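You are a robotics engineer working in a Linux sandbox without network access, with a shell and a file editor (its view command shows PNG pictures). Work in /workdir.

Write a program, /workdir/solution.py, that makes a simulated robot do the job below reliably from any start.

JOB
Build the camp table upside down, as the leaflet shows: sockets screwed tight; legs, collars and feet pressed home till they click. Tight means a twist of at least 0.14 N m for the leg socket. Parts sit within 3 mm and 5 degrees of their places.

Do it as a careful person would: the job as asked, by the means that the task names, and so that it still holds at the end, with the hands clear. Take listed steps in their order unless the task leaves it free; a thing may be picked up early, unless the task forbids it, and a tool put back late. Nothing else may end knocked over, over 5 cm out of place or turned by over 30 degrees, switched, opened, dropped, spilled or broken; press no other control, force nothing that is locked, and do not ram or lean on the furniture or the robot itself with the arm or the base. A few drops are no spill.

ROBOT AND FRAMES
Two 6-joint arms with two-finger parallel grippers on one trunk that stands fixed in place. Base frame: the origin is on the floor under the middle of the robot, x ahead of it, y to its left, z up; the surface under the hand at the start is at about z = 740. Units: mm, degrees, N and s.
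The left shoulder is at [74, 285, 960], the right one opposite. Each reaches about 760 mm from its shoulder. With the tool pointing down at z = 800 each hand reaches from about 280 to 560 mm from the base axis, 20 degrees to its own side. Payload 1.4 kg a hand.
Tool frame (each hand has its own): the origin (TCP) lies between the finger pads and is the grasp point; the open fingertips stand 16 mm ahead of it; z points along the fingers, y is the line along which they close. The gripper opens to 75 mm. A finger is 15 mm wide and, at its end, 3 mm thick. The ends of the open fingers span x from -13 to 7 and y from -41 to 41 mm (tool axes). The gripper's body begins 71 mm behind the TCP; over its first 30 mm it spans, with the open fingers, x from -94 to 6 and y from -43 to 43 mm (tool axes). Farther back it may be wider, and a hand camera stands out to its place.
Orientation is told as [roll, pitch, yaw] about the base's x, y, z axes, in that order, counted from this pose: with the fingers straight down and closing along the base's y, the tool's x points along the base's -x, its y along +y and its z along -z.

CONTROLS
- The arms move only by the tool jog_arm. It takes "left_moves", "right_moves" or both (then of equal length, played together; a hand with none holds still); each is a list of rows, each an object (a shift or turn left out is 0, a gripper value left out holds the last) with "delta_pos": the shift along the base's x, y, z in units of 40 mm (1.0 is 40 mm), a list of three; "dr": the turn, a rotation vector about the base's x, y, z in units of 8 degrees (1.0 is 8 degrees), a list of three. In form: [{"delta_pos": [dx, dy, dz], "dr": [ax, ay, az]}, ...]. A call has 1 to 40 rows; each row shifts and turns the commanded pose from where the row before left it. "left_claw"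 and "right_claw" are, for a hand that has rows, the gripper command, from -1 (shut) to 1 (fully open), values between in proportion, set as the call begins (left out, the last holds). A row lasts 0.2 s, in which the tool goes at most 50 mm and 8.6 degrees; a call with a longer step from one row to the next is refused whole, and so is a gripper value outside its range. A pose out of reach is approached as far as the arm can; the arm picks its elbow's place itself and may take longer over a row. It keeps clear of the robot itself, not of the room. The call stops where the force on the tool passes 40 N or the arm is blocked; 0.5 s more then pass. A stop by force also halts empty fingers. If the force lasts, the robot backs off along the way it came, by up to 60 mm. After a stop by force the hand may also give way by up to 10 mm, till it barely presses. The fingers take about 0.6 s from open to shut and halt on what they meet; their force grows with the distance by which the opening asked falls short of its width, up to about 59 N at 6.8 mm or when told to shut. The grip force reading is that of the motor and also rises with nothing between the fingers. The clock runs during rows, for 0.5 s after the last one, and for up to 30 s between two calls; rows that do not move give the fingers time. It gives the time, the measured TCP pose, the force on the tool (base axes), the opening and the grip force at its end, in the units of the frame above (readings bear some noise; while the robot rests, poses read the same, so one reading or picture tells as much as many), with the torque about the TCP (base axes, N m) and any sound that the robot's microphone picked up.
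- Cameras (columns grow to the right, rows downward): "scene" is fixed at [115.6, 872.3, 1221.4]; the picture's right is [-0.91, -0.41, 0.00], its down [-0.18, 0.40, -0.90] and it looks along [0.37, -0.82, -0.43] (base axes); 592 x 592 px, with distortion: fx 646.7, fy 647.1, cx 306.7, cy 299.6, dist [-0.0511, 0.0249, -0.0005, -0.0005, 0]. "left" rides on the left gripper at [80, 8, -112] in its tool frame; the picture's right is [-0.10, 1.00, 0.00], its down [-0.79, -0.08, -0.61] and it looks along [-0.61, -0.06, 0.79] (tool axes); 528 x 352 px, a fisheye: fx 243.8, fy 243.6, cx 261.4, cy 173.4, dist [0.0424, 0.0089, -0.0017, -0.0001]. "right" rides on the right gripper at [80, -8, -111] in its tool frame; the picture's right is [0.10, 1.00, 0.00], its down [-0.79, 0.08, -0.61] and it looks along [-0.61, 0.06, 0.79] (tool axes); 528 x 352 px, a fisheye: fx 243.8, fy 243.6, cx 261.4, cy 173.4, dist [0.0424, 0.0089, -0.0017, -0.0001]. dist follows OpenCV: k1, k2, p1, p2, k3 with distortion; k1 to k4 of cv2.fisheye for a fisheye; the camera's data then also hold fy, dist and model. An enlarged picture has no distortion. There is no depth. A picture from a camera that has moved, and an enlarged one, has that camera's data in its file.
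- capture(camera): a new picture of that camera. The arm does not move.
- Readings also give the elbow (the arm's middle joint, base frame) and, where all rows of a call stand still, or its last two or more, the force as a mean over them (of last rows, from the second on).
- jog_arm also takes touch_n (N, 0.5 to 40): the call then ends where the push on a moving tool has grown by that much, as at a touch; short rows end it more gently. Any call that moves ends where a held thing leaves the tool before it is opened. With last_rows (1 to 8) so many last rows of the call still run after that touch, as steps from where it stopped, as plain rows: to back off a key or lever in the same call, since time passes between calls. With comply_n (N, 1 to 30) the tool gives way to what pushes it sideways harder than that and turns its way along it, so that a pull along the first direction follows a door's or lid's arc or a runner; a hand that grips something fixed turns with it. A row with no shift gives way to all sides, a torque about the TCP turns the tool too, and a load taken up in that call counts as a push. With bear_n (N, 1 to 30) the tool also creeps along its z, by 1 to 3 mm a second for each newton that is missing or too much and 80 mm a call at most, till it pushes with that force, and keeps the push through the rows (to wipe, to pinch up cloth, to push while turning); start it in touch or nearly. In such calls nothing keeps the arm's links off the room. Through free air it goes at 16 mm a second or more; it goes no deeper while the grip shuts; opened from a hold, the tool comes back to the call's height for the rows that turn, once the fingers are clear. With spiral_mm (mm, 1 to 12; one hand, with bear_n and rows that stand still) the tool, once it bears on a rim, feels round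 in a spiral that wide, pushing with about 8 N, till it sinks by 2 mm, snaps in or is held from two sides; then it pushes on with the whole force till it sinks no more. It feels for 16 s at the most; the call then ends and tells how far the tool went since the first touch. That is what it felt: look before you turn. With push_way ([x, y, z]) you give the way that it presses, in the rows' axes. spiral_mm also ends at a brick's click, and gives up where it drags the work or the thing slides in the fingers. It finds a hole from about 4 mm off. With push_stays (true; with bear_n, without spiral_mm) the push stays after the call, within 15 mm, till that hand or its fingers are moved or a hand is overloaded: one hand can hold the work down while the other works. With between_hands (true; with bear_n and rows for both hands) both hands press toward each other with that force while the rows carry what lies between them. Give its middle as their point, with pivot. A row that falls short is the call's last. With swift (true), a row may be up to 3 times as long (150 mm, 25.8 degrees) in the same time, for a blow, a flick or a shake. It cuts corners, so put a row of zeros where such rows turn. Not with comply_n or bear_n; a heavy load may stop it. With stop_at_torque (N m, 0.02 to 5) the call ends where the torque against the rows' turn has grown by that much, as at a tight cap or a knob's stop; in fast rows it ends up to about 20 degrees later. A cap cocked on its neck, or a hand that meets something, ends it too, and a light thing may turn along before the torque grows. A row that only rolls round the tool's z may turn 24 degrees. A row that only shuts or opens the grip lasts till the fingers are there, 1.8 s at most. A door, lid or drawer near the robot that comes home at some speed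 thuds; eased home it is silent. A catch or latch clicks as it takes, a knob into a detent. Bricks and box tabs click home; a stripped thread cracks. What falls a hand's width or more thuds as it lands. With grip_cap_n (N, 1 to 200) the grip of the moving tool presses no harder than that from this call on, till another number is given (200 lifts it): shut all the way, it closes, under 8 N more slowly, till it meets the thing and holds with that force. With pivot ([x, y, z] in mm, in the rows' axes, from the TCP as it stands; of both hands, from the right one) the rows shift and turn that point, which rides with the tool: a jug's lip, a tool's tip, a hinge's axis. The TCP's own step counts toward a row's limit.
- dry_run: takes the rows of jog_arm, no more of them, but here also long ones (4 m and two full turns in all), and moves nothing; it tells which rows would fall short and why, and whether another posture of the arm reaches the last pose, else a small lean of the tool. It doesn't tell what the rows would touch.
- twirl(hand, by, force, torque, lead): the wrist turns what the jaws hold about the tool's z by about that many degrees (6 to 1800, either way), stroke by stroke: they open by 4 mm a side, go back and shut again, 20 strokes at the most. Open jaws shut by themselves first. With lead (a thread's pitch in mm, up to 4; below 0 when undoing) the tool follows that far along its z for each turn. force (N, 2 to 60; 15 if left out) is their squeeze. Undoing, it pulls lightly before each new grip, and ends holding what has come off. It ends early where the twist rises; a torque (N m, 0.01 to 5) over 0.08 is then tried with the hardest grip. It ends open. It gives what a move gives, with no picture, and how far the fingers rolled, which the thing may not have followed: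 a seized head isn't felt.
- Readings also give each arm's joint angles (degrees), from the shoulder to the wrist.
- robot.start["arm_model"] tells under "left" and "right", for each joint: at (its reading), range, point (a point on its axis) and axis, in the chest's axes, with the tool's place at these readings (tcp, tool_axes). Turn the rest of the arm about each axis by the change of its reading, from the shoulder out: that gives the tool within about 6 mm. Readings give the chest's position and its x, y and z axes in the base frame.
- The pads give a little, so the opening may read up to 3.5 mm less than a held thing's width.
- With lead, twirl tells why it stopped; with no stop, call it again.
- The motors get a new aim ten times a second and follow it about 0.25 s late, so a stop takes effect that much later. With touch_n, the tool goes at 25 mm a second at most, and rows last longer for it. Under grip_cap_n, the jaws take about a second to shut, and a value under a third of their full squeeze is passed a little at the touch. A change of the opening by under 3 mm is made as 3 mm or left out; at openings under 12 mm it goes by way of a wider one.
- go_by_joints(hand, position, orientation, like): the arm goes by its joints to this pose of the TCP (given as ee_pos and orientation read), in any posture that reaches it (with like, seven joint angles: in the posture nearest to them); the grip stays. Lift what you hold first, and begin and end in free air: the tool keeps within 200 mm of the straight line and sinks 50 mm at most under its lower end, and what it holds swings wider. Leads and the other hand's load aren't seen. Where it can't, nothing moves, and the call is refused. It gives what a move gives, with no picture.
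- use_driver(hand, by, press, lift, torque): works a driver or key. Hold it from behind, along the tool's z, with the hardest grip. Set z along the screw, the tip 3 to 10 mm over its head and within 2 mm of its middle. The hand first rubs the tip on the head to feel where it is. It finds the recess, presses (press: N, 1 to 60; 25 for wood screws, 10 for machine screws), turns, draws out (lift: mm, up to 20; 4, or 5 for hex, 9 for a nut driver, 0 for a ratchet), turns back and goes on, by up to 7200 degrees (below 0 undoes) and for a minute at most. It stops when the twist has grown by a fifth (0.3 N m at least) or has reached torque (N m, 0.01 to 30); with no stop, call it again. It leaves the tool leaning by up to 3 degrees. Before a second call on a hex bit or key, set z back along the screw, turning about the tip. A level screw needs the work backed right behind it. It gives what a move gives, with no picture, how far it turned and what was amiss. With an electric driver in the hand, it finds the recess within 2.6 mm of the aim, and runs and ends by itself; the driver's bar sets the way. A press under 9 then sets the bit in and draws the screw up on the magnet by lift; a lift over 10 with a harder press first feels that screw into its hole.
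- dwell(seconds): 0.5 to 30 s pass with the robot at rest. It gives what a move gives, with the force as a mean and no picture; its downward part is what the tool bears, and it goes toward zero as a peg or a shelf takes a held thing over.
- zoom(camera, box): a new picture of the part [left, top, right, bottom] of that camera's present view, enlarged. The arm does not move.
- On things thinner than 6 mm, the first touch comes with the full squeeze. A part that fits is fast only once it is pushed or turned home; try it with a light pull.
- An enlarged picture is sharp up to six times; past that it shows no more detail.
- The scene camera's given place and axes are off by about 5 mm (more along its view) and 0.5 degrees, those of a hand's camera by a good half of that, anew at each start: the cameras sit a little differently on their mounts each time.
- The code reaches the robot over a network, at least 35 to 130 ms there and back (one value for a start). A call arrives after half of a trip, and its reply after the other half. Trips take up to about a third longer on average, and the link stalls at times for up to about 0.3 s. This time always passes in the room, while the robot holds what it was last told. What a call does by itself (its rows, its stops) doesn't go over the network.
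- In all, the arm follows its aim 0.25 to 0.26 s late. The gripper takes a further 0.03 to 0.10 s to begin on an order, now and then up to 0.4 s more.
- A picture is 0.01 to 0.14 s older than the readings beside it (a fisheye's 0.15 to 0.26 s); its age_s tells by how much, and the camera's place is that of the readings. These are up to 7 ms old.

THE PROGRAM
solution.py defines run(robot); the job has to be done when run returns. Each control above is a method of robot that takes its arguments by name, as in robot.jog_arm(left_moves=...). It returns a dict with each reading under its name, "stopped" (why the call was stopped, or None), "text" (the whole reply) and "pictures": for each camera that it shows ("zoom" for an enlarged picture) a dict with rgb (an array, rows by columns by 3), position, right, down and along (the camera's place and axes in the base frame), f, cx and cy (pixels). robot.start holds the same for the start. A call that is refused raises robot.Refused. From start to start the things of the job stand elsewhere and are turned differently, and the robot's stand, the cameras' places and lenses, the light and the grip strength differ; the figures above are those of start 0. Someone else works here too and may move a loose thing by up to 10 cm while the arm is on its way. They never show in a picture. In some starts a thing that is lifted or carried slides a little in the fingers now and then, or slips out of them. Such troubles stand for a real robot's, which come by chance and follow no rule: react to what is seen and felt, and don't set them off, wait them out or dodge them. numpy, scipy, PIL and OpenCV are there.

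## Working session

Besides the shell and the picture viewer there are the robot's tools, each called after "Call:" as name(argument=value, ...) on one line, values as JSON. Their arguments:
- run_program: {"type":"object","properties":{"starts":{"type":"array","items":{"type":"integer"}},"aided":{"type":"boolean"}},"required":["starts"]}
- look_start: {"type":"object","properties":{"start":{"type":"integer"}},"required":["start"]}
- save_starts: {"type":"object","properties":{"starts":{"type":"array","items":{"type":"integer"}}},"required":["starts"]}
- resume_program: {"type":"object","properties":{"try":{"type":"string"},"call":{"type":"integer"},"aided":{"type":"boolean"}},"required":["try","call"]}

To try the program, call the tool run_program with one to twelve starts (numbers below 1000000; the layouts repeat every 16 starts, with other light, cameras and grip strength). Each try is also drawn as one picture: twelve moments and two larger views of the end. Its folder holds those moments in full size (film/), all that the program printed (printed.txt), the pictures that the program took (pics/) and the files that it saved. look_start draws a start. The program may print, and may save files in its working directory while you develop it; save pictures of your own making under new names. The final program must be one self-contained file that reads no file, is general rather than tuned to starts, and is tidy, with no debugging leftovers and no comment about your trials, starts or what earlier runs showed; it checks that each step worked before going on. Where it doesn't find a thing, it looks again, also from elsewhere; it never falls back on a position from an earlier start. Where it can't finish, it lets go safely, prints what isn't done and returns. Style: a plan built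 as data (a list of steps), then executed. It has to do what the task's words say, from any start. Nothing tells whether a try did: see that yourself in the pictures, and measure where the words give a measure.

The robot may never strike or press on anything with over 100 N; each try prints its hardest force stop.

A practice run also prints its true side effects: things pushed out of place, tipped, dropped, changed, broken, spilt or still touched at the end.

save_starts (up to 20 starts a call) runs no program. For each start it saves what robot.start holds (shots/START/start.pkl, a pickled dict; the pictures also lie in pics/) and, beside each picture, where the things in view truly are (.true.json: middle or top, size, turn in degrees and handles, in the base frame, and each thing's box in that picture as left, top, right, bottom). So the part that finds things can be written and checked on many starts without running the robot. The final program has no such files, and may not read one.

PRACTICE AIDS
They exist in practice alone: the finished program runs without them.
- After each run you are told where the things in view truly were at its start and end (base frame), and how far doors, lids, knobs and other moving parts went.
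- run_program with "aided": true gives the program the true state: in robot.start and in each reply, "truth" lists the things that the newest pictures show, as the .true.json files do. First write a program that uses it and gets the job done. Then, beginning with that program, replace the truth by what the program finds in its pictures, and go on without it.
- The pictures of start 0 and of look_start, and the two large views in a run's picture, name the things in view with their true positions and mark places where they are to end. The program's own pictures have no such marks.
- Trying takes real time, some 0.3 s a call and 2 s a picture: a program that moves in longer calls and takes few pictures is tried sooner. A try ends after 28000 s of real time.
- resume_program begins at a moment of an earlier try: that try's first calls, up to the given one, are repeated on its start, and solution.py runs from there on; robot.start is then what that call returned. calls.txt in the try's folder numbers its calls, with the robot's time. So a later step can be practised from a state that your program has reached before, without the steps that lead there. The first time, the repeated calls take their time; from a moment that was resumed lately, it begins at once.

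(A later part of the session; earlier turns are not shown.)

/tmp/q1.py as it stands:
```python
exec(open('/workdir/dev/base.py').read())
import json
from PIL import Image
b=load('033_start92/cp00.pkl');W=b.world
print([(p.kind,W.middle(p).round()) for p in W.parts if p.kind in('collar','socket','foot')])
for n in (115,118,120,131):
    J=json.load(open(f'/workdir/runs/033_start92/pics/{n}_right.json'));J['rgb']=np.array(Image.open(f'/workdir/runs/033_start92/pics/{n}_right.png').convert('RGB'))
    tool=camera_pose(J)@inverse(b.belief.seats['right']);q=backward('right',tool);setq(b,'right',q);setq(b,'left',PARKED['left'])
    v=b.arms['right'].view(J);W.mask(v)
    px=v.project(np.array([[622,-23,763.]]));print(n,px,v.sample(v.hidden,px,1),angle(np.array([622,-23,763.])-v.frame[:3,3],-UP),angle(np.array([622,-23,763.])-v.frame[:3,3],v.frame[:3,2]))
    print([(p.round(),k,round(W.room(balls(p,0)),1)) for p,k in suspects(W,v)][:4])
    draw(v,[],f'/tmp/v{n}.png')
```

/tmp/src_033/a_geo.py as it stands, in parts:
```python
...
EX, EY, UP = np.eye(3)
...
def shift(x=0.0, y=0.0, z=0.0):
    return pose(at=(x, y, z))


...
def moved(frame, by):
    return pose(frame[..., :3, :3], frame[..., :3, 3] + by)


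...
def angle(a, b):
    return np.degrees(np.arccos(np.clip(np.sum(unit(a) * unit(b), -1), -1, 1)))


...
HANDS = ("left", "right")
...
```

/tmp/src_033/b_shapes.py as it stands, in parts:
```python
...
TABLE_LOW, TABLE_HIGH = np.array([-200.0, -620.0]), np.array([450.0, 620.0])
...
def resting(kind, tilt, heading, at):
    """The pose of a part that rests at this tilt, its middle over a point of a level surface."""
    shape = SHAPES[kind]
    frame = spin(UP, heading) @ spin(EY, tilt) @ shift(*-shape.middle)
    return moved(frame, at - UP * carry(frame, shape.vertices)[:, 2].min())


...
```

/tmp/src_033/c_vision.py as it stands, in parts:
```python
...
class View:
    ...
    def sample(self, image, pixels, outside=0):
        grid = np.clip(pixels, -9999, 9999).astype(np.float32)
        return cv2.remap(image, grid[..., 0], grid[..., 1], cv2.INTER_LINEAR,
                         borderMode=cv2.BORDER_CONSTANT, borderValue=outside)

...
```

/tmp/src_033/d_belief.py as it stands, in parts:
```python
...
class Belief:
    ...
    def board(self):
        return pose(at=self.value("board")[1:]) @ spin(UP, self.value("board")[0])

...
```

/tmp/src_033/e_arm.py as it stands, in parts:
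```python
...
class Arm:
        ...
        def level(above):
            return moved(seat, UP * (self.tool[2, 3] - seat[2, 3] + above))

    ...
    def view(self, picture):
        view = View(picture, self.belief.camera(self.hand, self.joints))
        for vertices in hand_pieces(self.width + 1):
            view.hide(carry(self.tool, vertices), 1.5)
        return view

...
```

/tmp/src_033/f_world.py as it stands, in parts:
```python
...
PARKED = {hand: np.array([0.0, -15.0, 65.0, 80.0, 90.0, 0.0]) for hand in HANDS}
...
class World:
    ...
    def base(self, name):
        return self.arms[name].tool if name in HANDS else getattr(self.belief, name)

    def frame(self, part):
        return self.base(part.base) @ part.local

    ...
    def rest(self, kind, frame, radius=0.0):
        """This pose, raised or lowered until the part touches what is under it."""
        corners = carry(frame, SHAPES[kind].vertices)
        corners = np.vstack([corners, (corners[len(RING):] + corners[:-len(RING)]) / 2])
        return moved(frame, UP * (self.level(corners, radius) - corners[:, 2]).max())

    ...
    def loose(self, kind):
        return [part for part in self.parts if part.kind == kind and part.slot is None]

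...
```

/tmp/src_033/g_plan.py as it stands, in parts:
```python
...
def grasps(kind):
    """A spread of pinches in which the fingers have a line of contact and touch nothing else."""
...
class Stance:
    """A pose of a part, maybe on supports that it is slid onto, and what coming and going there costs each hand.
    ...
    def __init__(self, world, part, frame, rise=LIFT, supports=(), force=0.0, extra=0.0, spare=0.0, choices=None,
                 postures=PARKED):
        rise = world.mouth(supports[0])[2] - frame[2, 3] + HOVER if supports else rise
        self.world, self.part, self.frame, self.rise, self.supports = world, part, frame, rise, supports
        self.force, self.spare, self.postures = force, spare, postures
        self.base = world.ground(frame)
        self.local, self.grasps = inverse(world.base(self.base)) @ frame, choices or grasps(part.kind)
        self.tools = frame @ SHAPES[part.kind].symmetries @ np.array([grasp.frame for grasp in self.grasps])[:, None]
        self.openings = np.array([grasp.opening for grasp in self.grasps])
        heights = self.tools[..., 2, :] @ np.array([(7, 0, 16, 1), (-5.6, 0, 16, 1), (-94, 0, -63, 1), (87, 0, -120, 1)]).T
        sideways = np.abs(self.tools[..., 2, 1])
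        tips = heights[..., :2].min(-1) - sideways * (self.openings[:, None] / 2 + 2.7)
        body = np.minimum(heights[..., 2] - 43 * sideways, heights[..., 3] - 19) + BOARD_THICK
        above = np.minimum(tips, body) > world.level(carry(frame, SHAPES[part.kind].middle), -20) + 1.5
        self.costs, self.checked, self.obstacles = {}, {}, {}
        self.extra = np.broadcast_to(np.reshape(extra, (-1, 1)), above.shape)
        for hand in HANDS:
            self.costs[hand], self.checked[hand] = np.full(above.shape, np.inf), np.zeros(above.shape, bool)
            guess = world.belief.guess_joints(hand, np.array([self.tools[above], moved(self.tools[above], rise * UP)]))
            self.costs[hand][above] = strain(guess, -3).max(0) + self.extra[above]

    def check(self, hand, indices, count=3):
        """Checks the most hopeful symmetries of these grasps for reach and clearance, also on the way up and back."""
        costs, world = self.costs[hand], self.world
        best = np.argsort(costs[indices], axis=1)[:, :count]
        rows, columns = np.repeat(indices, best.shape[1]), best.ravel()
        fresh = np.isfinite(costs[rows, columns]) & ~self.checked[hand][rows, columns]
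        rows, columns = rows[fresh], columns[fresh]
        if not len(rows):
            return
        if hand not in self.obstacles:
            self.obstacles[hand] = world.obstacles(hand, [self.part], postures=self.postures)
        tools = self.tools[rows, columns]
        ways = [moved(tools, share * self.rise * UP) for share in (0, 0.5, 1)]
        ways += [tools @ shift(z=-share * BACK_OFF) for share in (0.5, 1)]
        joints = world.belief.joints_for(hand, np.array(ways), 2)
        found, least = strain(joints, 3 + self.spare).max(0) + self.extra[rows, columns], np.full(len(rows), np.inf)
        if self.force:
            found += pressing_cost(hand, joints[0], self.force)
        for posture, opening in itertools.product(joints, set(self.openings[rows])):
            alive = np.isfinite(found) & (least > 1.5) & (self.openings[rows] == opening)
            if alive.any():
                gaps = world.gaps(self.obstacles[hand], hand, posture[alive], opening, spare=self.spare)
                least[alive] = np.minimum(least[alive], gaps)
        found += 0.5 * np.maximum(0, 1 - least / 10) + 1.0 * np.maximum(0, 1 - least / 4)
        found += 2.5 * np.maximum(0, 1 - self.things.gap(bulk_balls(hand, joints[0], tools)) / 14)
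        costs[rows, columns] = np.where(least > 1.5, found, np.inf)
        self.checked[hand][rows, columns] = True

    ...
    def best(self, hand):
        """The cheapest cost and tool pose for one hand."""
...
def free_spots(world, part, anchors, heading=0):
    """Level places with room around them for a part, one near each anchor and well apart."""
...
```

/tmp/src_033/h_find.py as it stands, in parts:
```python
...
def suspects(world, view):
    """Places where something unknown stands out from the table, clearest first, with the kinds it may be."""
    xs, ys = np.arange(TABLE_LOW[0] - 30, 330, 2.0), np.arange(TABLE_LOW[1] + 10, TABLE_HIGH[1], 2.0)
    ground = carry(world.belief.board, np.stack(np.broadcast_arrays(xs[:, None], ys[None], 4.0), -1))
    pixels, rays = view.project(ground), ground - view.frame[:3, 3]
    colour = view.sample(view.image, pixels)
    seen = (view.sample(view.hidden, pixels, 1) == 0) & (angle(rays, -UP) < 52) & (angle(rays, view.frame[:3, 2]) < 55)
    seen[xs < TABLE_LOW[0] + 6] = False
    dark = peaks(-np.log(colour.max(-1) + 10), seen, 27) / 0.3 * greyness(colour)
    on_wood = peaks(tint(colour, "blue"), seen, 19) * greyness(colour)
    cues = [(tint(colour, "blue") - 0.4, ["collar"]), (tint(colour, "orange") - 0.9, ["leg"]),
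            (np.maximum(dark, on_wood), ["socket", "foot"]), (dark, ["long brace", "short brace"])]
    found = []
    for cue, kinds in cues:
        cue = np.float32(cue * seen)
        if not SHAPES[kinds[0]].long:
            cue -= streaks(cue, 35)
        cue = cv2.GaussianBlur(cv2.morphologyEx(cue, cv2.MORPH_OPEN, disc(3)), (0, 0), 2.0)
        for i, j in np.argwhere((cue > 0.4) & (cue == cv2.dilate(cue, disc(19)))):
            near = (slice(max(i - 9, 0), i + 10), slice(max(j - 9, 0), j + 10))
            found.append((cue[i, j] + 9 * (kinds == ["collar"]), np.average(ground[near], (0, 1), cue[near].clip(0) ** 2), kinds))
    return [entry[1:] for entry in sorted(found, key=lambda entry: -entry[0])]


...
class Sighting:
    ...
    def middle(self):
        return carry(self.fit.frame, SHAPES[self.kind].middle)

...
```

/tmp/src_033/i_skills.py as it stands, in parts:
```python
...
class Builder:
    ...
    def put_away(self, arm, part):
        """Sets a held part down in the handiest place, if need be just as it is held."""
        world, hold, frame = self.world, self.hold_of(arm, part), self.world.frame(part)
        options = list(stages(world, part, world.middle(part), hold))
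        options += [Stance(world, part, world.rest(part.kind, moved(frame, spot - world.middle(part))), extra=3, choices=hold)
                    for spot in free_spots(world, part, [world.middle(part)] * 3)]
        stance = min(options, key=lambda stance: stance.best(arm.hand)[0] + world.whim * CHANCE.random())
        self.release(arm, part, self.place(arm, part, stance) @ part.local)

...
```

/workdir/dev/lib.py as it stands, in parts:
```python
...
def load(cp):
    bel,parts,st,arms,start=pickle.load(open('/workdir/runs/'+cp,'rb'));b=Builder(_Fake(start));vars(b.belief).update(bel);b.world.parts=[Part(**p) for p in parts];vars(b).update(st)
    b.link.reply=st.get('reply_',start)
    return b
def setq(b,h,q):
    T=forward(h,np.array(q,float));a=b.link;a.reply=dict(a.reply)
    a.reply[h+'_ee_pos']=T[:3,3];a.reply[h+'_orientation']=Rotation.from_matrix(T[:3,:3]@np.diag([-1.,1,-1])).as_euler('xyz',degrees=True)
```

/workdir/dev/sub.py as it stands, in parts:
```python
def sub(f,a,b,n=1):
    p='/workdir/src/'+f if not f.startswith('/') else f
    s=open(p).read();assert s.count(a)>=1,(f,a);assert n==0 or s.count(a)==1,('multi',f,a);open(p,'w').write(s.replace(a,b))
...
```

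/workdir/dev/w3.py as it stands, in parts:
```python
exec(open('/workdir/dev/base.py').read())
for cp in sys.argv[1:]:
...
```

```bash
cd /workdir && cat > /tmp/e1.py <<'E'
exec(open('/workdir/dev/sub.py').read())
sub('h_find.py','''    seen = (view.sample(view.hidden, pixels, 1) == 0) & (angle(rays, -UP) < 52) & (angle(rays, view.frame[:3, 2]) < 55)
    seen[xs < TABLE_LOW[0] + 6] = False
''','''    shows = (view.sample(view.hidden, pixels, 1) == 0) & (angle(rays, -UP) < 66) & (angle(rays, view.frame[:3, 2]) < 55)
    shows[xs < TABLE_LOW[0] + 6] = False
    seen = shows & ((angle(rays, -UP) < 52) | (world.level(ground, 25) > world.belief.board[2, 3]))
''')
sub('h_find.py','''        cue = np.float32(cue * seen)
''','''        cue = np.float32(cue * (shows if kinds == ["collar"] else seen))
''')
sub('g_plan.py','''        self.force, self.spare, self.postures = force, spare, postures
''','''        self.force, self.spare, self.postures, self.margin = force, spare, postures, 1.5 + min(spare, 0)
''')
sub('g_plan.py','''SHAPES[part.kind].middle), -20) + 1.5
''','''SHAPES[part.kind].middle), -20) + self.margin
''')
sub('g_plan.py','''(least > 1.5) & (self.openings''','''(least > self.margin) & (self.openings''')
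sub('g_plan.py','''np.where(least > 1.5, found, np.inf)''','''np.where(least > self.margin, found, np.inf)''')
sub('g_plan.py','''opening, spare=self.spare)''','''opening, spare=max(self.spare, 0))''')
sub('i_skills.py','''        options += [Stance(world, part, world.rest(part.kind, moved(frame, spot - world.middle(part))), extra=3, choices=hold)
                    for spot in free_spots(world, part, [world.middle(part)] * 3)]
''','''        for spot in free_spots(world, part, [world.middle(part)] * 3):
            down = world.rest(part.kind, moved(frame, spot - world.middle(part)))
            options += [Stance(world, part, moved(down, fall * UP), extra=3 + fall, choices=hold) for fall in (0, 5)]
''')
E
python /tmp/e1.py && OMP_NUM_THREADS=1 python /tmp/q1.py; sed -n 1,60p src/c_vision.py | head -5; grep -n "def tint" -A22 src/c_vision.py
```

```text
[('collar', array([ 526., -370.,  755.])), ('collar', array([ 495., -432.,  755.])), ('socket', array([ 589., -491.,  753.])), ('foot', array([ 568., -248.,  761.])), ('socket', array([ 510., -511.,  753.])), ('foot', array([ 569., -432.,  761.])), ('socket', array([ 517., -323.,  764.])), ('foot', array([ 570., -374.,  761.])), ('collar', array([ 435., -333.,  755.])), ('foot', array([ 363., -102.,  750.])), ('socket', array([ 726., -337.,  753.]))]
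115 [[243.74 122.71]] [[0]] 51.287292186423755 12.597580481421529
[(array([643.,  12., 753.]), ['collar'], np.float64(25.0)), (array([648.,  -3., 753.]), ['long brace', 'short brace'], np.float64(25.0)), (array([647.,  -3., 753.]), ['socket', 'foot'], np.float64(25.0)), (array([491., -48., 753.]), ['long brace', 'short brace'], np.float64(1.8))]
118 [[230.5 179.3]] [[1]] 54.552769489602206 7.387460131053398
[(array([643.,  14., 753.]), ['collar'], np.float64(25.0)), (array([490., -57., 753.]), ['long brace', 'short brace'], np.float64(2.7)), (array([581., -78., 753.]), ['long brace', 'short brace'], np.float64(-1.5)), (array([629.,   4., 753.]), ['long brace', 'short brace'], np.float64(25.0))]
120 [[241.67 130.09]] [[0]] 53.32438088029782 11.172778112753313
[(array([645.,  13., 753.]), ['collar'], np.float64(25.0)), (array([648.,  -2., 753.]), ['long brace', 'short brace'], np.float64(25.0)), (array([ 584., -122.,  753.]), ['long brace', 'short brace'], np.float64(-0.6)), (array([648.,  -1., 753.]), ['socket', 'foot'], np.float64(25.0))]
131 [[213.17  29.79]] [[0]] 60.40236032843749 35.03207623570969
[(array([644.,  12., 753.]), ['collar'], np.float64(25.0)), (array([644.,  -4., 753.]), ['long brace', 'short brace'], np.float64(25.0)), (array([583.,  21., 753.]), ['long brace', 'short brace'], np.float64(-0.7)), (array([582.,  37., 753.]), ['long brace', 'short brace'], np.float64(-1.3))]
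# ---------------------------------------------------------------- pictures and edges


def camera_pose(picture):
    u, _, v = np.linalg.svd(np.c_[picture["right"], picture["down"], picture["along"]])
105:def tint(colour, material):
106-    """About 1 or more where a colour is that of the material rather than grey."""
107-    return mixed(colour, TINTS[material]) / (mixed(colour) + 25)
108-
109-
110-def greyness(colour):
111-    """From 0 to 1: how free a colour is of the tints of wood, collars and the top."""
112-    return np.clip(3 - 2 * np.maximum(np.abs(tint(colour, "blue")), tint(colour, "green")), 0, 1)
113-
114-
115-def contrast(material, inside, outside):
116-    """From 0 to 1: how much a step in colour looks like the rim of this material."""
117-    if material in TINTS:
118-        return np.clip(1.25 * (tint(inside, material) - tint(outside, material)) - 0.25, 0, 1)
119-    steps = np.log((outside + 8) / (inside + 8))
120-    darker = mixed(steps) / 3
121-    hue = sum(np.abs(tint(outside, name) - tint(inside, name)) for name in ("green", "blue"))
122-    if material == "steel":
123-        value = np.minimum(norm(steps) / 0.4, 0.7) + np.minimum(hue, 0.5)
124-    elif material == "dark":
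125-        value = (np.maximum(darker, -0.35 * darker) / 0.25 + np.maximum(hue - 0.4, 0)).clip(0, 1) * greyness(inside)
126-    else:
127-        value = (np.maximum(darker, darker * (-1 if material == "cap" else -0.3)) / 0.15 + 2 * hue).clip(0, 1) * greyness(inside)
```

```bash
cd /workdir && cat > /tmp/q2.py <<'E'
exec(open('/workdir/dev/base.py').read())
b=load('033_start92/cp00.pkl');W=b.world
for h in HANDS: setq(b,h,PARKED[h])
p=W.loose('collar')[0]
g=[g for g in grasps('collar') if abs(g.frame[2,3]-18.8)<0.3 and abs(g.frame[0,3])<0.5][0]
for dz in (0,-1,-1.5,-2.5,-3.5,-5):
    h=replace(g,frame=shift(z=dz)@g.frame);F=resting('collar',0,0,np.array([409.5,-279.6,W.belief.board[2,3]]))
    print(dz,[round(float(Stance(W,p,moved(F,f*UP),spare=s,choices=[h]).best('right')[0]),2) for s,f in ((0,0),(-2.5,0),(0,5))])
E
OMP_NUM_THREADS=1 python /tmp/q2.py; N=6 OMP_NUM_THREADS=1 timeout 500 python dev/w3.py 033_start92/cp00.pkl 2>&1 | cut -c1-200 | tail -20; python dev/lint.py
```

```text
0 [0.67, 0.67, 0.11]
-1 [0.97, 0.97, 0.16]
-1.5 [inf, 1.12, 0.19]
-2.5 [inf, 1.42, 0.24]
-3.5 [inf, 1.72, 0.29]
-5 [inf, inf, 0.67]
== 033_start92/cp00.pkl {'socket': 4, 'leg': 4, 'long brace': 2, 'short brace': 2, 'collar': 3, 'foot': 4}
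    aside socket [ 517. -323.  764.] r pt50 ga50 w24 > [422, -398, 749] t0; open 38 q [-10.  35. 124. -20.  67. -26.] gap [3.59] 4s
    final socket [ 422. -398.  769.] r pt50 ga50 w24 > [624, 82, 755] t0;
    aside socket [ 589. -491.  753.] r pt50 ga50 w24 > [422, -255, 749] t0; open 38 q [-27.  53.  89.  -0.  61. -33.] gap [3.18] 1s
    final socket [ 422. -255.  769.] r pt40 ga40 w24 > [623, -178, 755] t0;
    aside socket [ 510. -511.  753.] r pt100 ga100 w30 > [442, -255, 766] t96; open 44 q [-17.  57.  72.  43.  95. -79.] gap [4.35] 1s
    final socket [ 422. -255.  764.] r pt50 ga50 w24 > [453, -178, 755] t0;
    aside leg [ 654. -316.  829.] r pt50 ga50 w16 > [623, -178, 773] t0; open 30 q [-2. 46. 86. -2. 88. -4.] gap [17.12] 3s
    aside leg [ 654. -373.  829.] r pt60 ga60 w16 > [624, 82, 773] t0; open 30 q [ -7.  48.  97. -25.  92.  -1.] gap [15.3] 4s
    aside foot [ 570. -374.  761.] r pt40 ga40 w23 > [422, 187, 749] t0; open 37 q [ -8.  43. 103.  -6.  91.  -1.] gap [8.84] 6s
    aside socket [ 726. -337.  753.] r pt90 ga90 w40 > [422, -275, 766] t96; open 47 q [ -5.  77.  38.  22.  77. -24.] gap [7.27] 12s
    final socket [ 422. -255.  764.] l pt50 ga50 w24 > [454, 82, 755] t0;
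unused ['run']
no attr set()
unused methods ['screw', 'thread']
lines 2611 long []
```

```bash
cd /workdir && for s in 80 82 83 85 88; do echo "== $s"; grep -n -B9 -E "FAILED" runs/033_start$s/out.txt | grep -vE "obs |fit leg|  sd|CHECKPOINT" | cut -c1-210 | tail -32; done | head -130
```

```text
== 80
1337-[1206 1929]           . seek [471.9 -77.8 958.4] lag [-1.1  1.8  0.  -6.  -3.6 -8.7] F [0.5 1.5 1.4] Mz -0.01 w 18.6
1338-[1207 1930]           . seek [471.4 -76.3 958.1] lag [-0.9  1.6 -0.  -5.  -3.1 -8.5] F [-2.3 -1.   1.4] Mz 0.02 w 18.6
1339-[1208 1931]           . seek [471.5 -77.2 958.4] lag [-1.   1.7 -0.  -7.1 -3.8 -8.8] F [0.5 1.  1.8] Mz 0.01 w 18.6
1340-[1209 1932]           . seek [472.2 -77.9 958. ] lag [-0.8  1.3  0.  -4.7 -3.  -8.4] F [-2.1 -0.1 -0.4] Mz -0.01 w 18.6
1341-[1210 1933]           . seek [470.5 -76.  957.7] lag [ -1.6   3.   -0.1 -10.9  -5.4 -16.1] F [1.7 0.5 5.5] Mz 0.03 w 18.6
1342-[1211 1934]           . seek [471.1 -77.9 957.6] lag [ -1.8   3.6  -0.3 -10.5  -7.2 -16. ] F [-2.9 -1.1  1.2] Mz 0.02 w 18.6
1343-[1211 1934]           = False
1344-[1212 1935]         . ease [473.4 -76.1 963.5] lag [-0.2  0.6 -0.3 -2.3 -1.8 -5.8] F [-0.9 -0.4 -1. ] Mz -0.03 w 18.6
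1345-[1213 1937]         SETBACK the foot didn't go on
1346:[1213 1937] FAILED _perform2 foot/0 the foot didn't go on
== 82
1250-[1155 1888]             identify [ 416.  -219.1  763.1] ['foot'] -> foot [ 428.9 -198.6  762.7] tilt 85 q0.00
1251-[1155 1888]             refit foot [ 422.2 -207.9  763.1] tilt 0.0 q0.01 v0.5 moved [-0.  -0.  -0.   6.2 11.2  0. ]
1252-[1155 1888]             = False
1254-[1157 1892]           remeasure left <foot board None>
1255-[1158 1892]             identify [ 415.9 -219.2  763.2] ['foot'] -> foot [ 384.3 -222.   762.8] tilt 85 q0.24
1256-[1158 1892]             refit foot [ 421.  -215.1  763.2] tilt 0.0 q0.02 v1.0 moved [ 0.  -0.  -0.1  5.   4.1  0. ]
1257-[1158 1892]             = False
1258-[1158 1892]           SETBACK a foot isn't where it should be
1259:[1158 1892] FAILED _perform2 foot/1 a foot isn't where it should be
== 83
1233-[1082 1800]             identify [368.2 236.6 762.2] ['foot'] -> foot [383.4 278.  761.8] tilt 85 q0.35
1234-[1082 1800]             refit foot [368.4 236.9 762.2] tilt 0.0 q0.00 v1.0 moved [-0.   0.  -0.   0.2  0.3  0. ]
1235-[1082 1800]             = False
1237-[1084 1804]           remeasure left <foot board None>
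1238-[1085 1804]             identify [368.  236.6 762.1] ['foot'] -> foot [396.1 217.9 761.7] tilt 85 q0.32
1239-[1085 1804]             refit foot [380.9 234.6 762.1] tilt 0.0 q0.01 v1.0 moved [-0.  -0.  -0.  12.9 -1.9  0. ]
1240-[1085 1804]             = False
1241-[1085 1804]           SETBACK a foot isn't where it should be
1242:[1085 1804] FAILED _perform2 foot/1 a foot isn't where it should be
== 85
485-[447 801]       remeasure right <socket top 2>
486-[448 801]         refit socket [332.7 108.6 781. ] tilt 0.0 q0.84 v0.7 moved [-0.  -0.   0.  -0.1  0.7  0.8]
487-[448 801]         = True
488-[449 804]     . grip [317.3  77.3 821.4] lag [ 0.  -0.  -0.  -1.7 -1.4 -1.4] F [0.5 0.9 1.5] Mz 0.0 w 43.6
489-[450 806]     . follow [  90.3    3.6 1126.5] lag [  11.7  -18.7  -52.5  224.  -297.6  101.3] F [-1.6  0.9  1. ] Mz -0.02 w 44.3 right hand out of reach, approached as far as the arm can: row 2 (row 2: the 
490-[451 807]     . settle [ 110.8  -27.7 1137.5] lag [  10.   -16.8  -48.   203.4 -266.4   91.2] F [-0.2  0.1 -1.4] Mz -0.02 w 44.3 right hand out of reach, approached as far as the arm can: row 2 (row 2: join
491-[452 808]     . settle [ 121.7  -43.6 1140. ] lag [   6.4  -10.8  -31.1  131.5 -170.7   61.7] F [-0.4  1.2  0.5] Mz 0.03 w 44.3 right hand out of reach, approached as far as the arm can: row 1 (row 1: joint
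492-[453 808]     . settle [ 128.3  -53.4 1141.3] lag [   6.5  -10.4  -30.3  128.1 -165.7   61.3] F [0.  0.5 0.4] Mz 0.0 w 44.3 right hand out of reach, approached as far as the arm can: row 1 (row 1: joint 4 a
493-[454 810]     . settle [  41.4   63.9 1095.5] lag [ -21.2   34.5   97.3 -413.9  542.5 -185.3] F [-0.6 -1.8 -1.6] Mz -0.04 w 44.3 right hand out of reach, approached as far as the arm can: row 5 (row 5: the 
494:[454 810]     FAILED park right something is in the right hand's way
--
1371-[1206 2080]             identify [ 333.5 -265.4  745.5] ['collar'] -> collar [ 366.4 -305.9  750.5] tilt 90 q0.45
1372-[1206 2080]             refit collar [ 333.5 -265.4  745.5] tilt 0.0 q0.00 v1.0 moved [0. 0. 0. 0. 0. 0.]
1373-[1206 2080]             = False
1375-[1208 2083]           remeasure left <collar board None>
1376-[1209 2083]             identify [ 333.5 -265.4  745.5] ['collar'] -> collar [ 361.4 -305.1  750.5] tilt 90 q0.54
1377-[1209 2083]             refit collar [ 333.5 -265.4  745.5] tilt 0.0 q0.00 v1.0 moved [0. 0. 0. 0. 0. 0.]
1378-[1209 2083]             = False
1379-[1209 2083]           SETBACK a collar isn't where it should be
1380:[1209 2083] FAILED _perform2 collar/2 a collar isn't where it should be
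--
1522-[1315 2246]         hover left <foot left None> S[480.8  72.3 920.4]t0
1524-[1319 2254]           measure_hold left <foot left None>
1525-[1320 2254]             fit foot [475.3  72.4 970.9] tilt 1.0 q0.56 n51 moved [ 0.1  0.4 -0.  -0.  -0.2  0.2]
1526-[1320 2254]             fit foot [479.7  71.6 944.8] tilt 0.9 q0.59 n49 moved [ 0.4  0.1  0.   0.4 -0.5 -0.2]
1527-[1320 2254]             fit foot [484.5  67.9 943.7] tilt 18.6 q0.70 n61 moved [ 0.9  0.6  0.1 -2.7 -0.7 -4.1]
1528-[1320 2254]             fit foot [471.8  78.6 942.6] tilt 23.0 q0.49 n61 moved [-0.7  3.   0.9  0.6  2.7 -2.6]
1529-[1320 2254]             = True
1530-[1320 2254]           SETBACK a pose is out of the left arm's reach
1531:[1320 2254] FAILED _perform2 foot/0 a pose is out of the left arm's reach
== 88
106-[92 152]         remeasure left <socket board None>
107-[93 152]           refit socket [ 385.1 -157.1  765.2] tilt 95.4 q0.81 v1.0 moved [ 0.7  0.7 -1.3  0.5  0.3  0.1]
108-[93 152]           = True
109-[96 157]         . grip [ 371.1 -141.6  769.8] lag [-0.2  0.  -0.2 -0.2  0.4 -0.4] F [0.1 0.4 0.2] Mz 0.03 w 24.1
110-[97 159]       place left <socket left None> S[581.8 182.9 757.5]t0
111-[97 159]         hover left <socket left None> S[581.8 182.9 757.5]t0
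112-[98 161]           . follow [ 437.4 -134.   879. ] lag [0. 0. 0. 0. 0. 0.] F [ 0.   0.  -1.4] Mz 0.02 w 0.0 stopped in row 4 (left hand): the held thing left the tool; the commanded pose is now the measured
113-[98 161]           SETBACK the left arm was stopped: stopped in row 4 (left hand): the held thing left the tool; the commanded pose is now the measured one
114:[98 161] FAILED _perform2 socket/1 the left arm was stopped: stopped in row 4 (left hand): the held thing left the tool; the commanded pose is now the measured one
--
125-[106 169]         identify [ 385.1 -156.8  765.4] ['socket'] -> socket [ 423.3 -159.8  765.3] tilt 96 q0.32
126-[106 169]         refit socket [ 400.1 -167.2  765.4] tilt 95.4 q0.23 v1.0 moved [ -0.   -0.   -9.3  15.  -10.3  -0. ]
127-[106 169]         = False
129-[108 174]       remeasure left <socket board None>
130-[109 174]         identify [ 385.1 -156.9  765.5] ['socket'] -> socket [ 416.8 -147.7  771.3] tilt 0 q0.65
131-[109 174]         refit socket [ 393.  -168.1  765.5] tilt 95.4 q0.12 v1.0 moved [ -0.   -0.    9.4   7.9 -11.2  -0. ]
132-[109 174]         = False
133-[109 174]       SETBACK a socket isn't where it should be
134:[109 174]   FAILED g left a socket isn't where it should be
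--
1416-[1240 2029]           . seek [497.6 -80.1 961.1] lag [ -1.5   2.7   0.   -6.9  -4.2 -13.1] F [0.  0.1 4.6] Mz -0.01 w 18.7
1417-[1241 2030]           . seek [497.1 -78.4 961. ] lag [ -1.5   2.7  -0.1  -7.   -4.3 -14.8] F [-0.9 -1.   3.2] Mz 0.02 w 18.7
1418-[1242 2031]           . seek [497.  -79.9 961.2] lag [ -1.8   3.5  -0.   -9.6  -4.8 -16.1] F [1.  0.6 3.2] Mz 0.0 w 18.7
1419-[1243 2032]           . seek [497.3 -79.  960.7] lag [ -1.7   3.   -0.1  -6.9  -5.5 -15.8] F [-4.6 -2.4  1. ] Mz 0.01 w 18.7
1420-[1244 2033]           . seek [497.4 -79.7 960.9] lag [ -1.8   3.5   0.4  -9.9  -3.  -15.8] F [-3.7  0.   1.6] Mz -0.01 w 18.7
1421-[1245 2034]           . seek [497.5 -80.7 961.2] lag [ -2.1   3.6  -0.1  -8.9  -5.7 -16. ] F [-0.8  0.9  3.7] Mz -0.02 w 18.7
1422-[1245 2034]           = False
1423-[1246 2035]         . ease [496.7 -78.5 961.8] lag [-0.2  0.2 -0.1  0.7 -2.2 -0.5] F [-0.1  0.4 -1.4] Mz 0.04 w 18.7
1424-[1247 2036]         SETBACK the foot didn't go on
1425:[1247 2036] FAILED _perform2 foot/0 the foot didn't go on
```

```bash
cd /workdir && grep -E "^\[(44[3-9]|45[0-9]|46[0-2]) " runs/033_start85/out.txt | cut -c1-560; awk '$1>=440 && $1<=462' runs/033_start85/jog.txt; sed -n '/JOINT_LOW/p' src/a_geo.py | head; sed -n '/^def backward/,/^def /p' src/a_geo.py
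```

```text
[443 797]       obs l  True tool/top moved [ 0.1  0.2  0.7  0.9 -1.4  0.1] top [ -4.3 424.4 232. ] board [  0.3 435.3 204.3 750.7]
[443 797]     release left <socket left 2> [329.9 108.7 760.3]
[444 798]       . ease [327.4 101.2 797.2] lag [ 0.1  0.  -0.1  0.5  1.1  0. ] F [-0.6  1.3 -1.3] Mz -0.03 w 22.7
[445 799]       . grip [327.5 101.3 797.2] lag [ 0.1  0.1 -0.2  0.4  1.   0. ] F [ 0.4  0.4 -0.4] Mz -0.02 w 37.6
[446 801]     confirm right <socket top 2>
[447 801]       obs r  True tool/top moved [ 0.  -0.2  0.1 -2.5  0.7  0.3] top [ -4.3 427.4 231.2] board [  0.3 435.3 204.3 750.7]
[447 801]       remeasure right <socket top 2>
[448 801]         refit socket [332.7 108.6 781. ] tilt 0.0 q0.84 v0.7 moved [-0.  -0.   0.  -0.1  0.7  0.8]
[448 801]         = True
[449 804]     . grip [317.3  77.3 821.4] lag [ 0.  -0.  -0.  -1.7 -1.4 -1.4] F [0.5 0.9 1.5] Mz 0.0 w 43.6
[450 806]     . follow [  90.3    3.6 1126.5] lag [  11.7  -18.7  -52.5  224.  -297.6  101.3] F [-1.6  0.9  1. ] Mz -0.02 w 44.3 right hand out of reach, approached as far as the arm can: row 2 (row 2: the arm would meet the other arm; short by 27.0 mm and 3.0 degrees)
[451 807]     . settle [ 110.8  -27.7 1137.5] lag [  10.   -16.8  -48.   203.4 -266.4   91.2] F [-0.2  0.1 -1.4] Mz -0.02 w 44.3 right hand out of reach, approached as far as the arm can: row 2 (row 2: joint 4 at its end (1 is at the shoulder); short by 36.0 mm and 5.0 degrees)
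[452 808]     . settle [ 121.7  -43.6 1140. ] lag [   6.4  -10.8  -31.1  131.5 -170.7   61.7] F [-0.4  1.2  0.5] Mz 0.03 w 44.3 right hand out of reach, approached as far as the arm can: row 1 (row 1: joint 4 at its end (1 is at the shoulder); short by 20.0 mm and 3.0 degrees)
[453 808]     . settle [ 128.3  -53.4 1141.3] lag [   6.5  -10.4  -30.3  128.1 -165.7   61.3] F [0.  0.5 0.4] Mz 0.0 w 44.3 right hand out of reach, approached as far as the arm can: row 1 (row 1: joint 4 at its end (1 is at the shoulder); short by 23.0 mm and 4.0 degrees)
[454 810]     . settle [  41.4   63.9 1095.5] lag [ -21.2   34.5   97.3 -413.9  542.5 -185.3] F [-0.6 -1.8 -1.6] Mz -0.04 w 44.3 right hand out of reach, approached as far as the arm can: row 5 (row 5: the arm would meet the robot's body; short by 32.0 mm and 5.0 degrees)
[454 810]     FAILED park right something is in the right hand's way
[459 826]     obs l  True tool/top moved [-0.  -0.1  0.1  3.1  2.9  0.3] top [ -4.5 424.4 228.7] board [  0.3 435.1 204.6 750.8]
[462 832]     . grip [329.4 106.3 797.9] lag [-0.1 -0.3  0.3  1.2 -0.1  1.8] F [-0.5  0.6 -0.6] Mz 0.0 w 24.7
440 left call 2 61.46 59.43 86.73 69.91 128.19 -39.28 61.51 58.25 88.19 69.77 127.97 -39.80
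441 left call 13 59.03 60.42 83.85 71.08 129.68 -41.75 59.34 58.97 85.79 69.92 128.44 -41.94
442 left call 2 59.46 59.40 84.67 71.19 128.24 -41.16 59.40 58.98 85.68 70.10 128.36 -41.72
444 left call 2 59.53 59.52 84.05 71.37 128.16 -40.93 59.51 59.09 85.37 70.32 128.20 -41.50
445 left call 3 59.53 59.52 84.05 71.37 128.16 -40.93 59.47 59.13 85.30 70.38 128.18 -41.39
446 left call 5 62.71 60.35 77.23 79.98 126.24 -37.70 62.35 59.13 78.96 78.74 126.58 -38.18
449 left call 3 62.71 60.35 77.23 79.98 126.24 -37.70 62.35 59.03 78.76 78.89 126.40 -38.45
450 right call 19 31.47 39.20 115.33 62.93 165.76 177.22 89.28 1.87 68.18 86.83 107.79 31.58
451 right call 12 -11.74 77.72 13.76 116.85 153.93 -171.12 85.91 -4.42 72.22 87.52 109.71 32.15
452 right call 8 -24.18 75.78 13.76 126.04 133.28 -150.51 83.83 -7.58 74.75 87.44 110.69 32.23
453 right call 8 -32.09 74.77 13.76 128.32 110.65 -135.00 82.62 -9.23 75.98 87.66 111.51 32.18
454 right call 24 29.92 35.58 119.84 52.25 166.80 168.92 94.99 13.25 61.93 82.33 101.92 27.15
455 left call 22 0.97 -15.48 65.16 80.16 90.80 0.84 0.30 -15.04 64.66 80.28 90.57 0.06
456 right call 18 -16.64 76.37 13.76 120.75 147.66 -162.55 0.80 -15.73 65.53 79.80 90.78 0.32
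457 left call 15 27.73 23.64 111.78 44.32 87.53 80.06 27.24 23.40 111.38 45.05 88.24 79.35
458 right call 9 -12.08 99.18 22.34 -26.72 171.07 43.65 13.69 -4.57 91.99 84.09 85.95 -25.90
460 left call 5 28.62 27.49 115.19 37.03 87.33 80.89 28.19 26.89 114.83 37.81 87.99 80.41
461 left call 2 28.31 27.85 114.93 37.00 87.57 80.36 27.95 27.19 114.89 37.55 88.01 80.27
462 left call 3 28.31 27.85 114.93 37.00 87.57 80.36 28.02 27.53 114.89 37.54 87.96 80.02
JOINT_LOW = np.array([-148.0, -88.0, 22.0, -88.0, 2.0, -118.0])
    return np.minimum(joints - JOINT_LOW, JOINT_HIGH - joints).min(-1)
def backward(hand, tool):
    """Joint angles for tool poses; they lie outside the limits where a pose is out of reach."""
    side = SIDE[hand]
    x, z = tool[..., :3, 0], tool[..., :3, 2]
    cross = tool[..., :3, 3] - TOOL_LENGTH * z - TOOL_OFFSET * x - MOUNT[hand]
    out = unit(cross * [1, 1, 0])
    sway = np.arcsin(np.clip(np.sum(z * np.cross(UP, out), -1), -1, 1))
    pitch = np.arctan2(np.sum(z * out, -1), z[..., 2]) % (2 * math.pi)
    far = np.sum(cross * out, -1) - SHOULDER - WRIST * np.sin(pitch)
    high = cross[..., 2] - WRIST * np.cos(pitch)
    cosine = (far**2 + high**2 - UPPER_ARM**2 - FOREARM**2) / (2 * UPPER_ARM * FOREARM)
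    bend = np.arccos(np.clip(cosine, -1, 1))
    lift = np.arctan2(far, high) - np.arctan2(FOREARM * np.sin(bend), UPPER_ARM + FOREARM * np.cos(bend))
    back = np.cos(pitch)[..., None] * out - np.sin(pitch)[..., None] * UP
    roll = np.arctan2(np.sum(x * np.cross(z, back), -1), np.sum(x * back, -1))
    elbow = bend + FOREARM_BEND
    return np.degrees(np.stack([side * np.arctan2(out[..., 1], out[..., 0]), lift, elbow,
                                pitch - lift - elbow, math.pi / 2 - side * sway, side * roll], -1))


def joint_room(joints):
```

```bash
cd /workdir && grep -c "out of reach, approached" runs/03[0-3]_start*/out.txt | awk -F: '$2>0' | tr '\n' ' '; echo; grep -h "out of reach, approached" runs/03[0-3]_start*/out.txt | sed -E 's/.*\. ([a-z_]+) .*as the arm can: /\1 /' | sed -E 's/[0-9]+(\.[0-9])?/N/g' | cut -c1-140 | sort | uniq -c | sort -rn | head -20
```

```text
runs/030_start46/out.txt:2 runs/030_start53/out.txt:11 runs/031_start59/out.txt:40 runs/032_start75/out.txt:34 runs/032_start77/out.txt:14 runs/033_start85/out.txt:35 
     50 settle row N (row N: the arm would meet the robot's body; short by N mm and N degrees)
     29 settle row N (row N: the arm would meet the other arm; short by N mm and N degrees)
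     20 settle row N (row N: joint N at its end (N is at the shoulder); short by N mm and N degrees)
      9 follow row N (row N: the arm would meet the other arm; short by N mm and N degrees)
      8 follow row N (row N: the arm would meet the robot's body; short by N mm and N degrees) the right forearm leant on something, up to N N
      8 follow row N (row N: the arm would meet the robot's body; short by N mm and N degrees)
      4 settle row N (row N: the arm would meet the robot's body; short by N mm and N degrees) the right forearm leant on something, up to N N
      2 settle row N (row N: joint N at its end (N is at the shoulder); short by N mm and N degrees) the right forearm leant on something, up to N N
      1 settle row N (row N: the arm would meet the robot's body; short by N mm and N degrees) the right wrist leant on something, up to N N
      1 settle row N (row N: the arm would meet the robot's body; short by N mm and N degrees) the right forearm leant on something, up to N N stopp
      1 settle row N (row N: the arm would meet the other arm; short by N mm and N degrees) the right forearm leant on something, up to N N
      1 settle row N (row N: the arm can't take that pose from this posture; short by N mm and N degrees) the right forearm leant on something, up t
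      1 settle row N (row N: joint N, N at its end (N is at the shoulder); short by N mm and N degrees)
      1 follow row N (row N: joint N at its end (N is at the shoulder); short by N mm and N degrees)
```

```bash
cd /workdir && grep -c "leant on" runs/0[23]*_start*/out.txt | awk -F: '$2>0' | tr '\n' ' '; echo; grep -H "leant on" runs/0[23]*_start*/out.txt | sed -E 's/lag \[[^]]*\] F \[[^]]*\] Mz [-0-9.]+ w [0-9.]+//; s/right hand out of reach, approached as far as the arm can/OOR/; s/runs\///; s/\/out.txt//; s/ +/ /g' | cut -c1-230 | head -60
```

```text
runs/030_start53/out.txt:5 runs/031_start59/out.txt:2 runs/032_start75/out.txt:3 runs/033_start85/out.txt:9 
030_start53:[338 833] . settle [ 157.1 50.2 1338.9] OOR: row 5 (row 5: the arm can't take that pose from this posture; short by 41.0 mm and 4.0 degrees) the right forearm leant on something, up to 16 N
030_start53:[339 838] . follow [ 143.5 53.2 1330. ] OOR: row 2 (row 2: the arm would meet the robot's body; short by 16.0 mm and 5.0 degrees) the right forearm leant on something, up to 7 N
030_start53:[340 839] . settle [ 139.7 54.4 1321.2] OOR: row 1 (row 1: the arm would meet the robot's body; short by 32.0 mm and 3.0 degrees) the right forearm leant on something, up to 7 N
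030_start53:[341 840] . settle [ 116. 42.8 1184.8] OOR: row 5 (row 5: the arm would meet the other arm; short by 33.0 mm and 4.0 degrees) the right forearm leant on something, up to 11 N
030_start53:[342 842] . settle [ 132.1 51.5 1307.1] OOR: row 4 (row 4: the arm would meet the robot's body; short by 30.0 mm and 3.0 degrees) the right forearm leant on something, up to 5 N
031_start59:[353 708] . follow [ 122.8 9. 1120.5] left hand out of reach, approached as far as the arm can: row 3 (row 3: the arm would meet the robot's body; short by 28.0 mm and 5.0 degrees) the right forearm leant on something,
031_start59:[357 712] . settle [ 124.2 13.5 1139.1] left hand out of reach, approached as far as the arm can: row 1 (row 1: joint 4 at its end (1 is at the shoulder); short by 11.0 mm and 1.0 degrees) the right forearm leant on so
032_start75:[374 697] . follow [ 129.7 26.1 1136.6] left hand out of reach, approached as far as the arm can: row 1 (row 1: the arm would meet the robot's body; short by 7.0 mm and 0.0 degrees) the right forearm leant on something
032_start75:[379 702] . follow [ 126.9 18. 1149.7] left hand out of reach, approached as far as the arm can: row 1 (row 1: the arm would meet the robot's body; short by 19.0 mm and 2.0 degrees) the right forearm leant on something
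032_start75:[384 709] . follow [157.5 71.8 932.3] the right forearm leant on something, up to 13 N
033_start85:[411 761] . settle [ 38.4 -1.9 1107.7] OOR: row 2 (row 2: the arm would meet the robot's body; short by 7.0 mm and 3.0 degrees) the right forearm leant on something, up to 4 N
033_start85:[415 766] . follow [ 53.7 13.4 1053.6] OOR: row 5 (row 5: the arm would meet the robot's body; short by 22.0 mm and 6.0 degrees) the right forearm leant on something, up to 4 N
033_start85:[420 771] . follow [ 44.3 21.9 1071.7] OOR: row 2 (row 2: the arm would meet the robot's body; short by 13.0 mm and 7.0 degrees) the right forearm leant on something, up to 8 N
033_start85:[421 772] . settle [ 46.2 23.2 1067.3] OOR: row 1 (row 1: the arm would meet the robot's body; short by 11.0 mm and 5.0 degrees) the right forearm leant on something, up to 6 N
033_start85:[422 772] . settle [ 46.2 23.3 1067.1] OOR: row 1 (row 1: the arm would meet the robot's body; short by 18.0 mm and 8.0 degrees) the right wrist leant on something, up to 4 N
033_start85:[424 774] . settle [ 44.5 14.3 1076. ] OOR: row 2 (row 2: the arm would meet the robot's body; short by 13.0 mm and 5.0 degrees) the right forearm leant on something, up to 12 N stopped in row 3 (right hand): the arm w
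033_start85:[425 777] . follow [ 66.7 -8.9 1069.4] OOR: row 6 (row 6: the arm would meet the robot's body; short by 28.0 mm and 6.0 degrees) the right forearm leant on something, up to 7 N
033_start85:[430 782] . follow [ 53.8 17.2 1095.2] OOR: row 3 (row 3: the arm would meet the robot's body; short by 19.0 mm and 5.0 degrees) the right forearm leant on something, up to 11 N
033_start85:[434 786] . settle [ 49.5 12.7 1110.9] OOR: row 1 (row 1: joint 4 at its end (1 is at the shoulder); short by 4.0 mm and 1.0 degrees) the right forearm leant on something, up to 12 N
```

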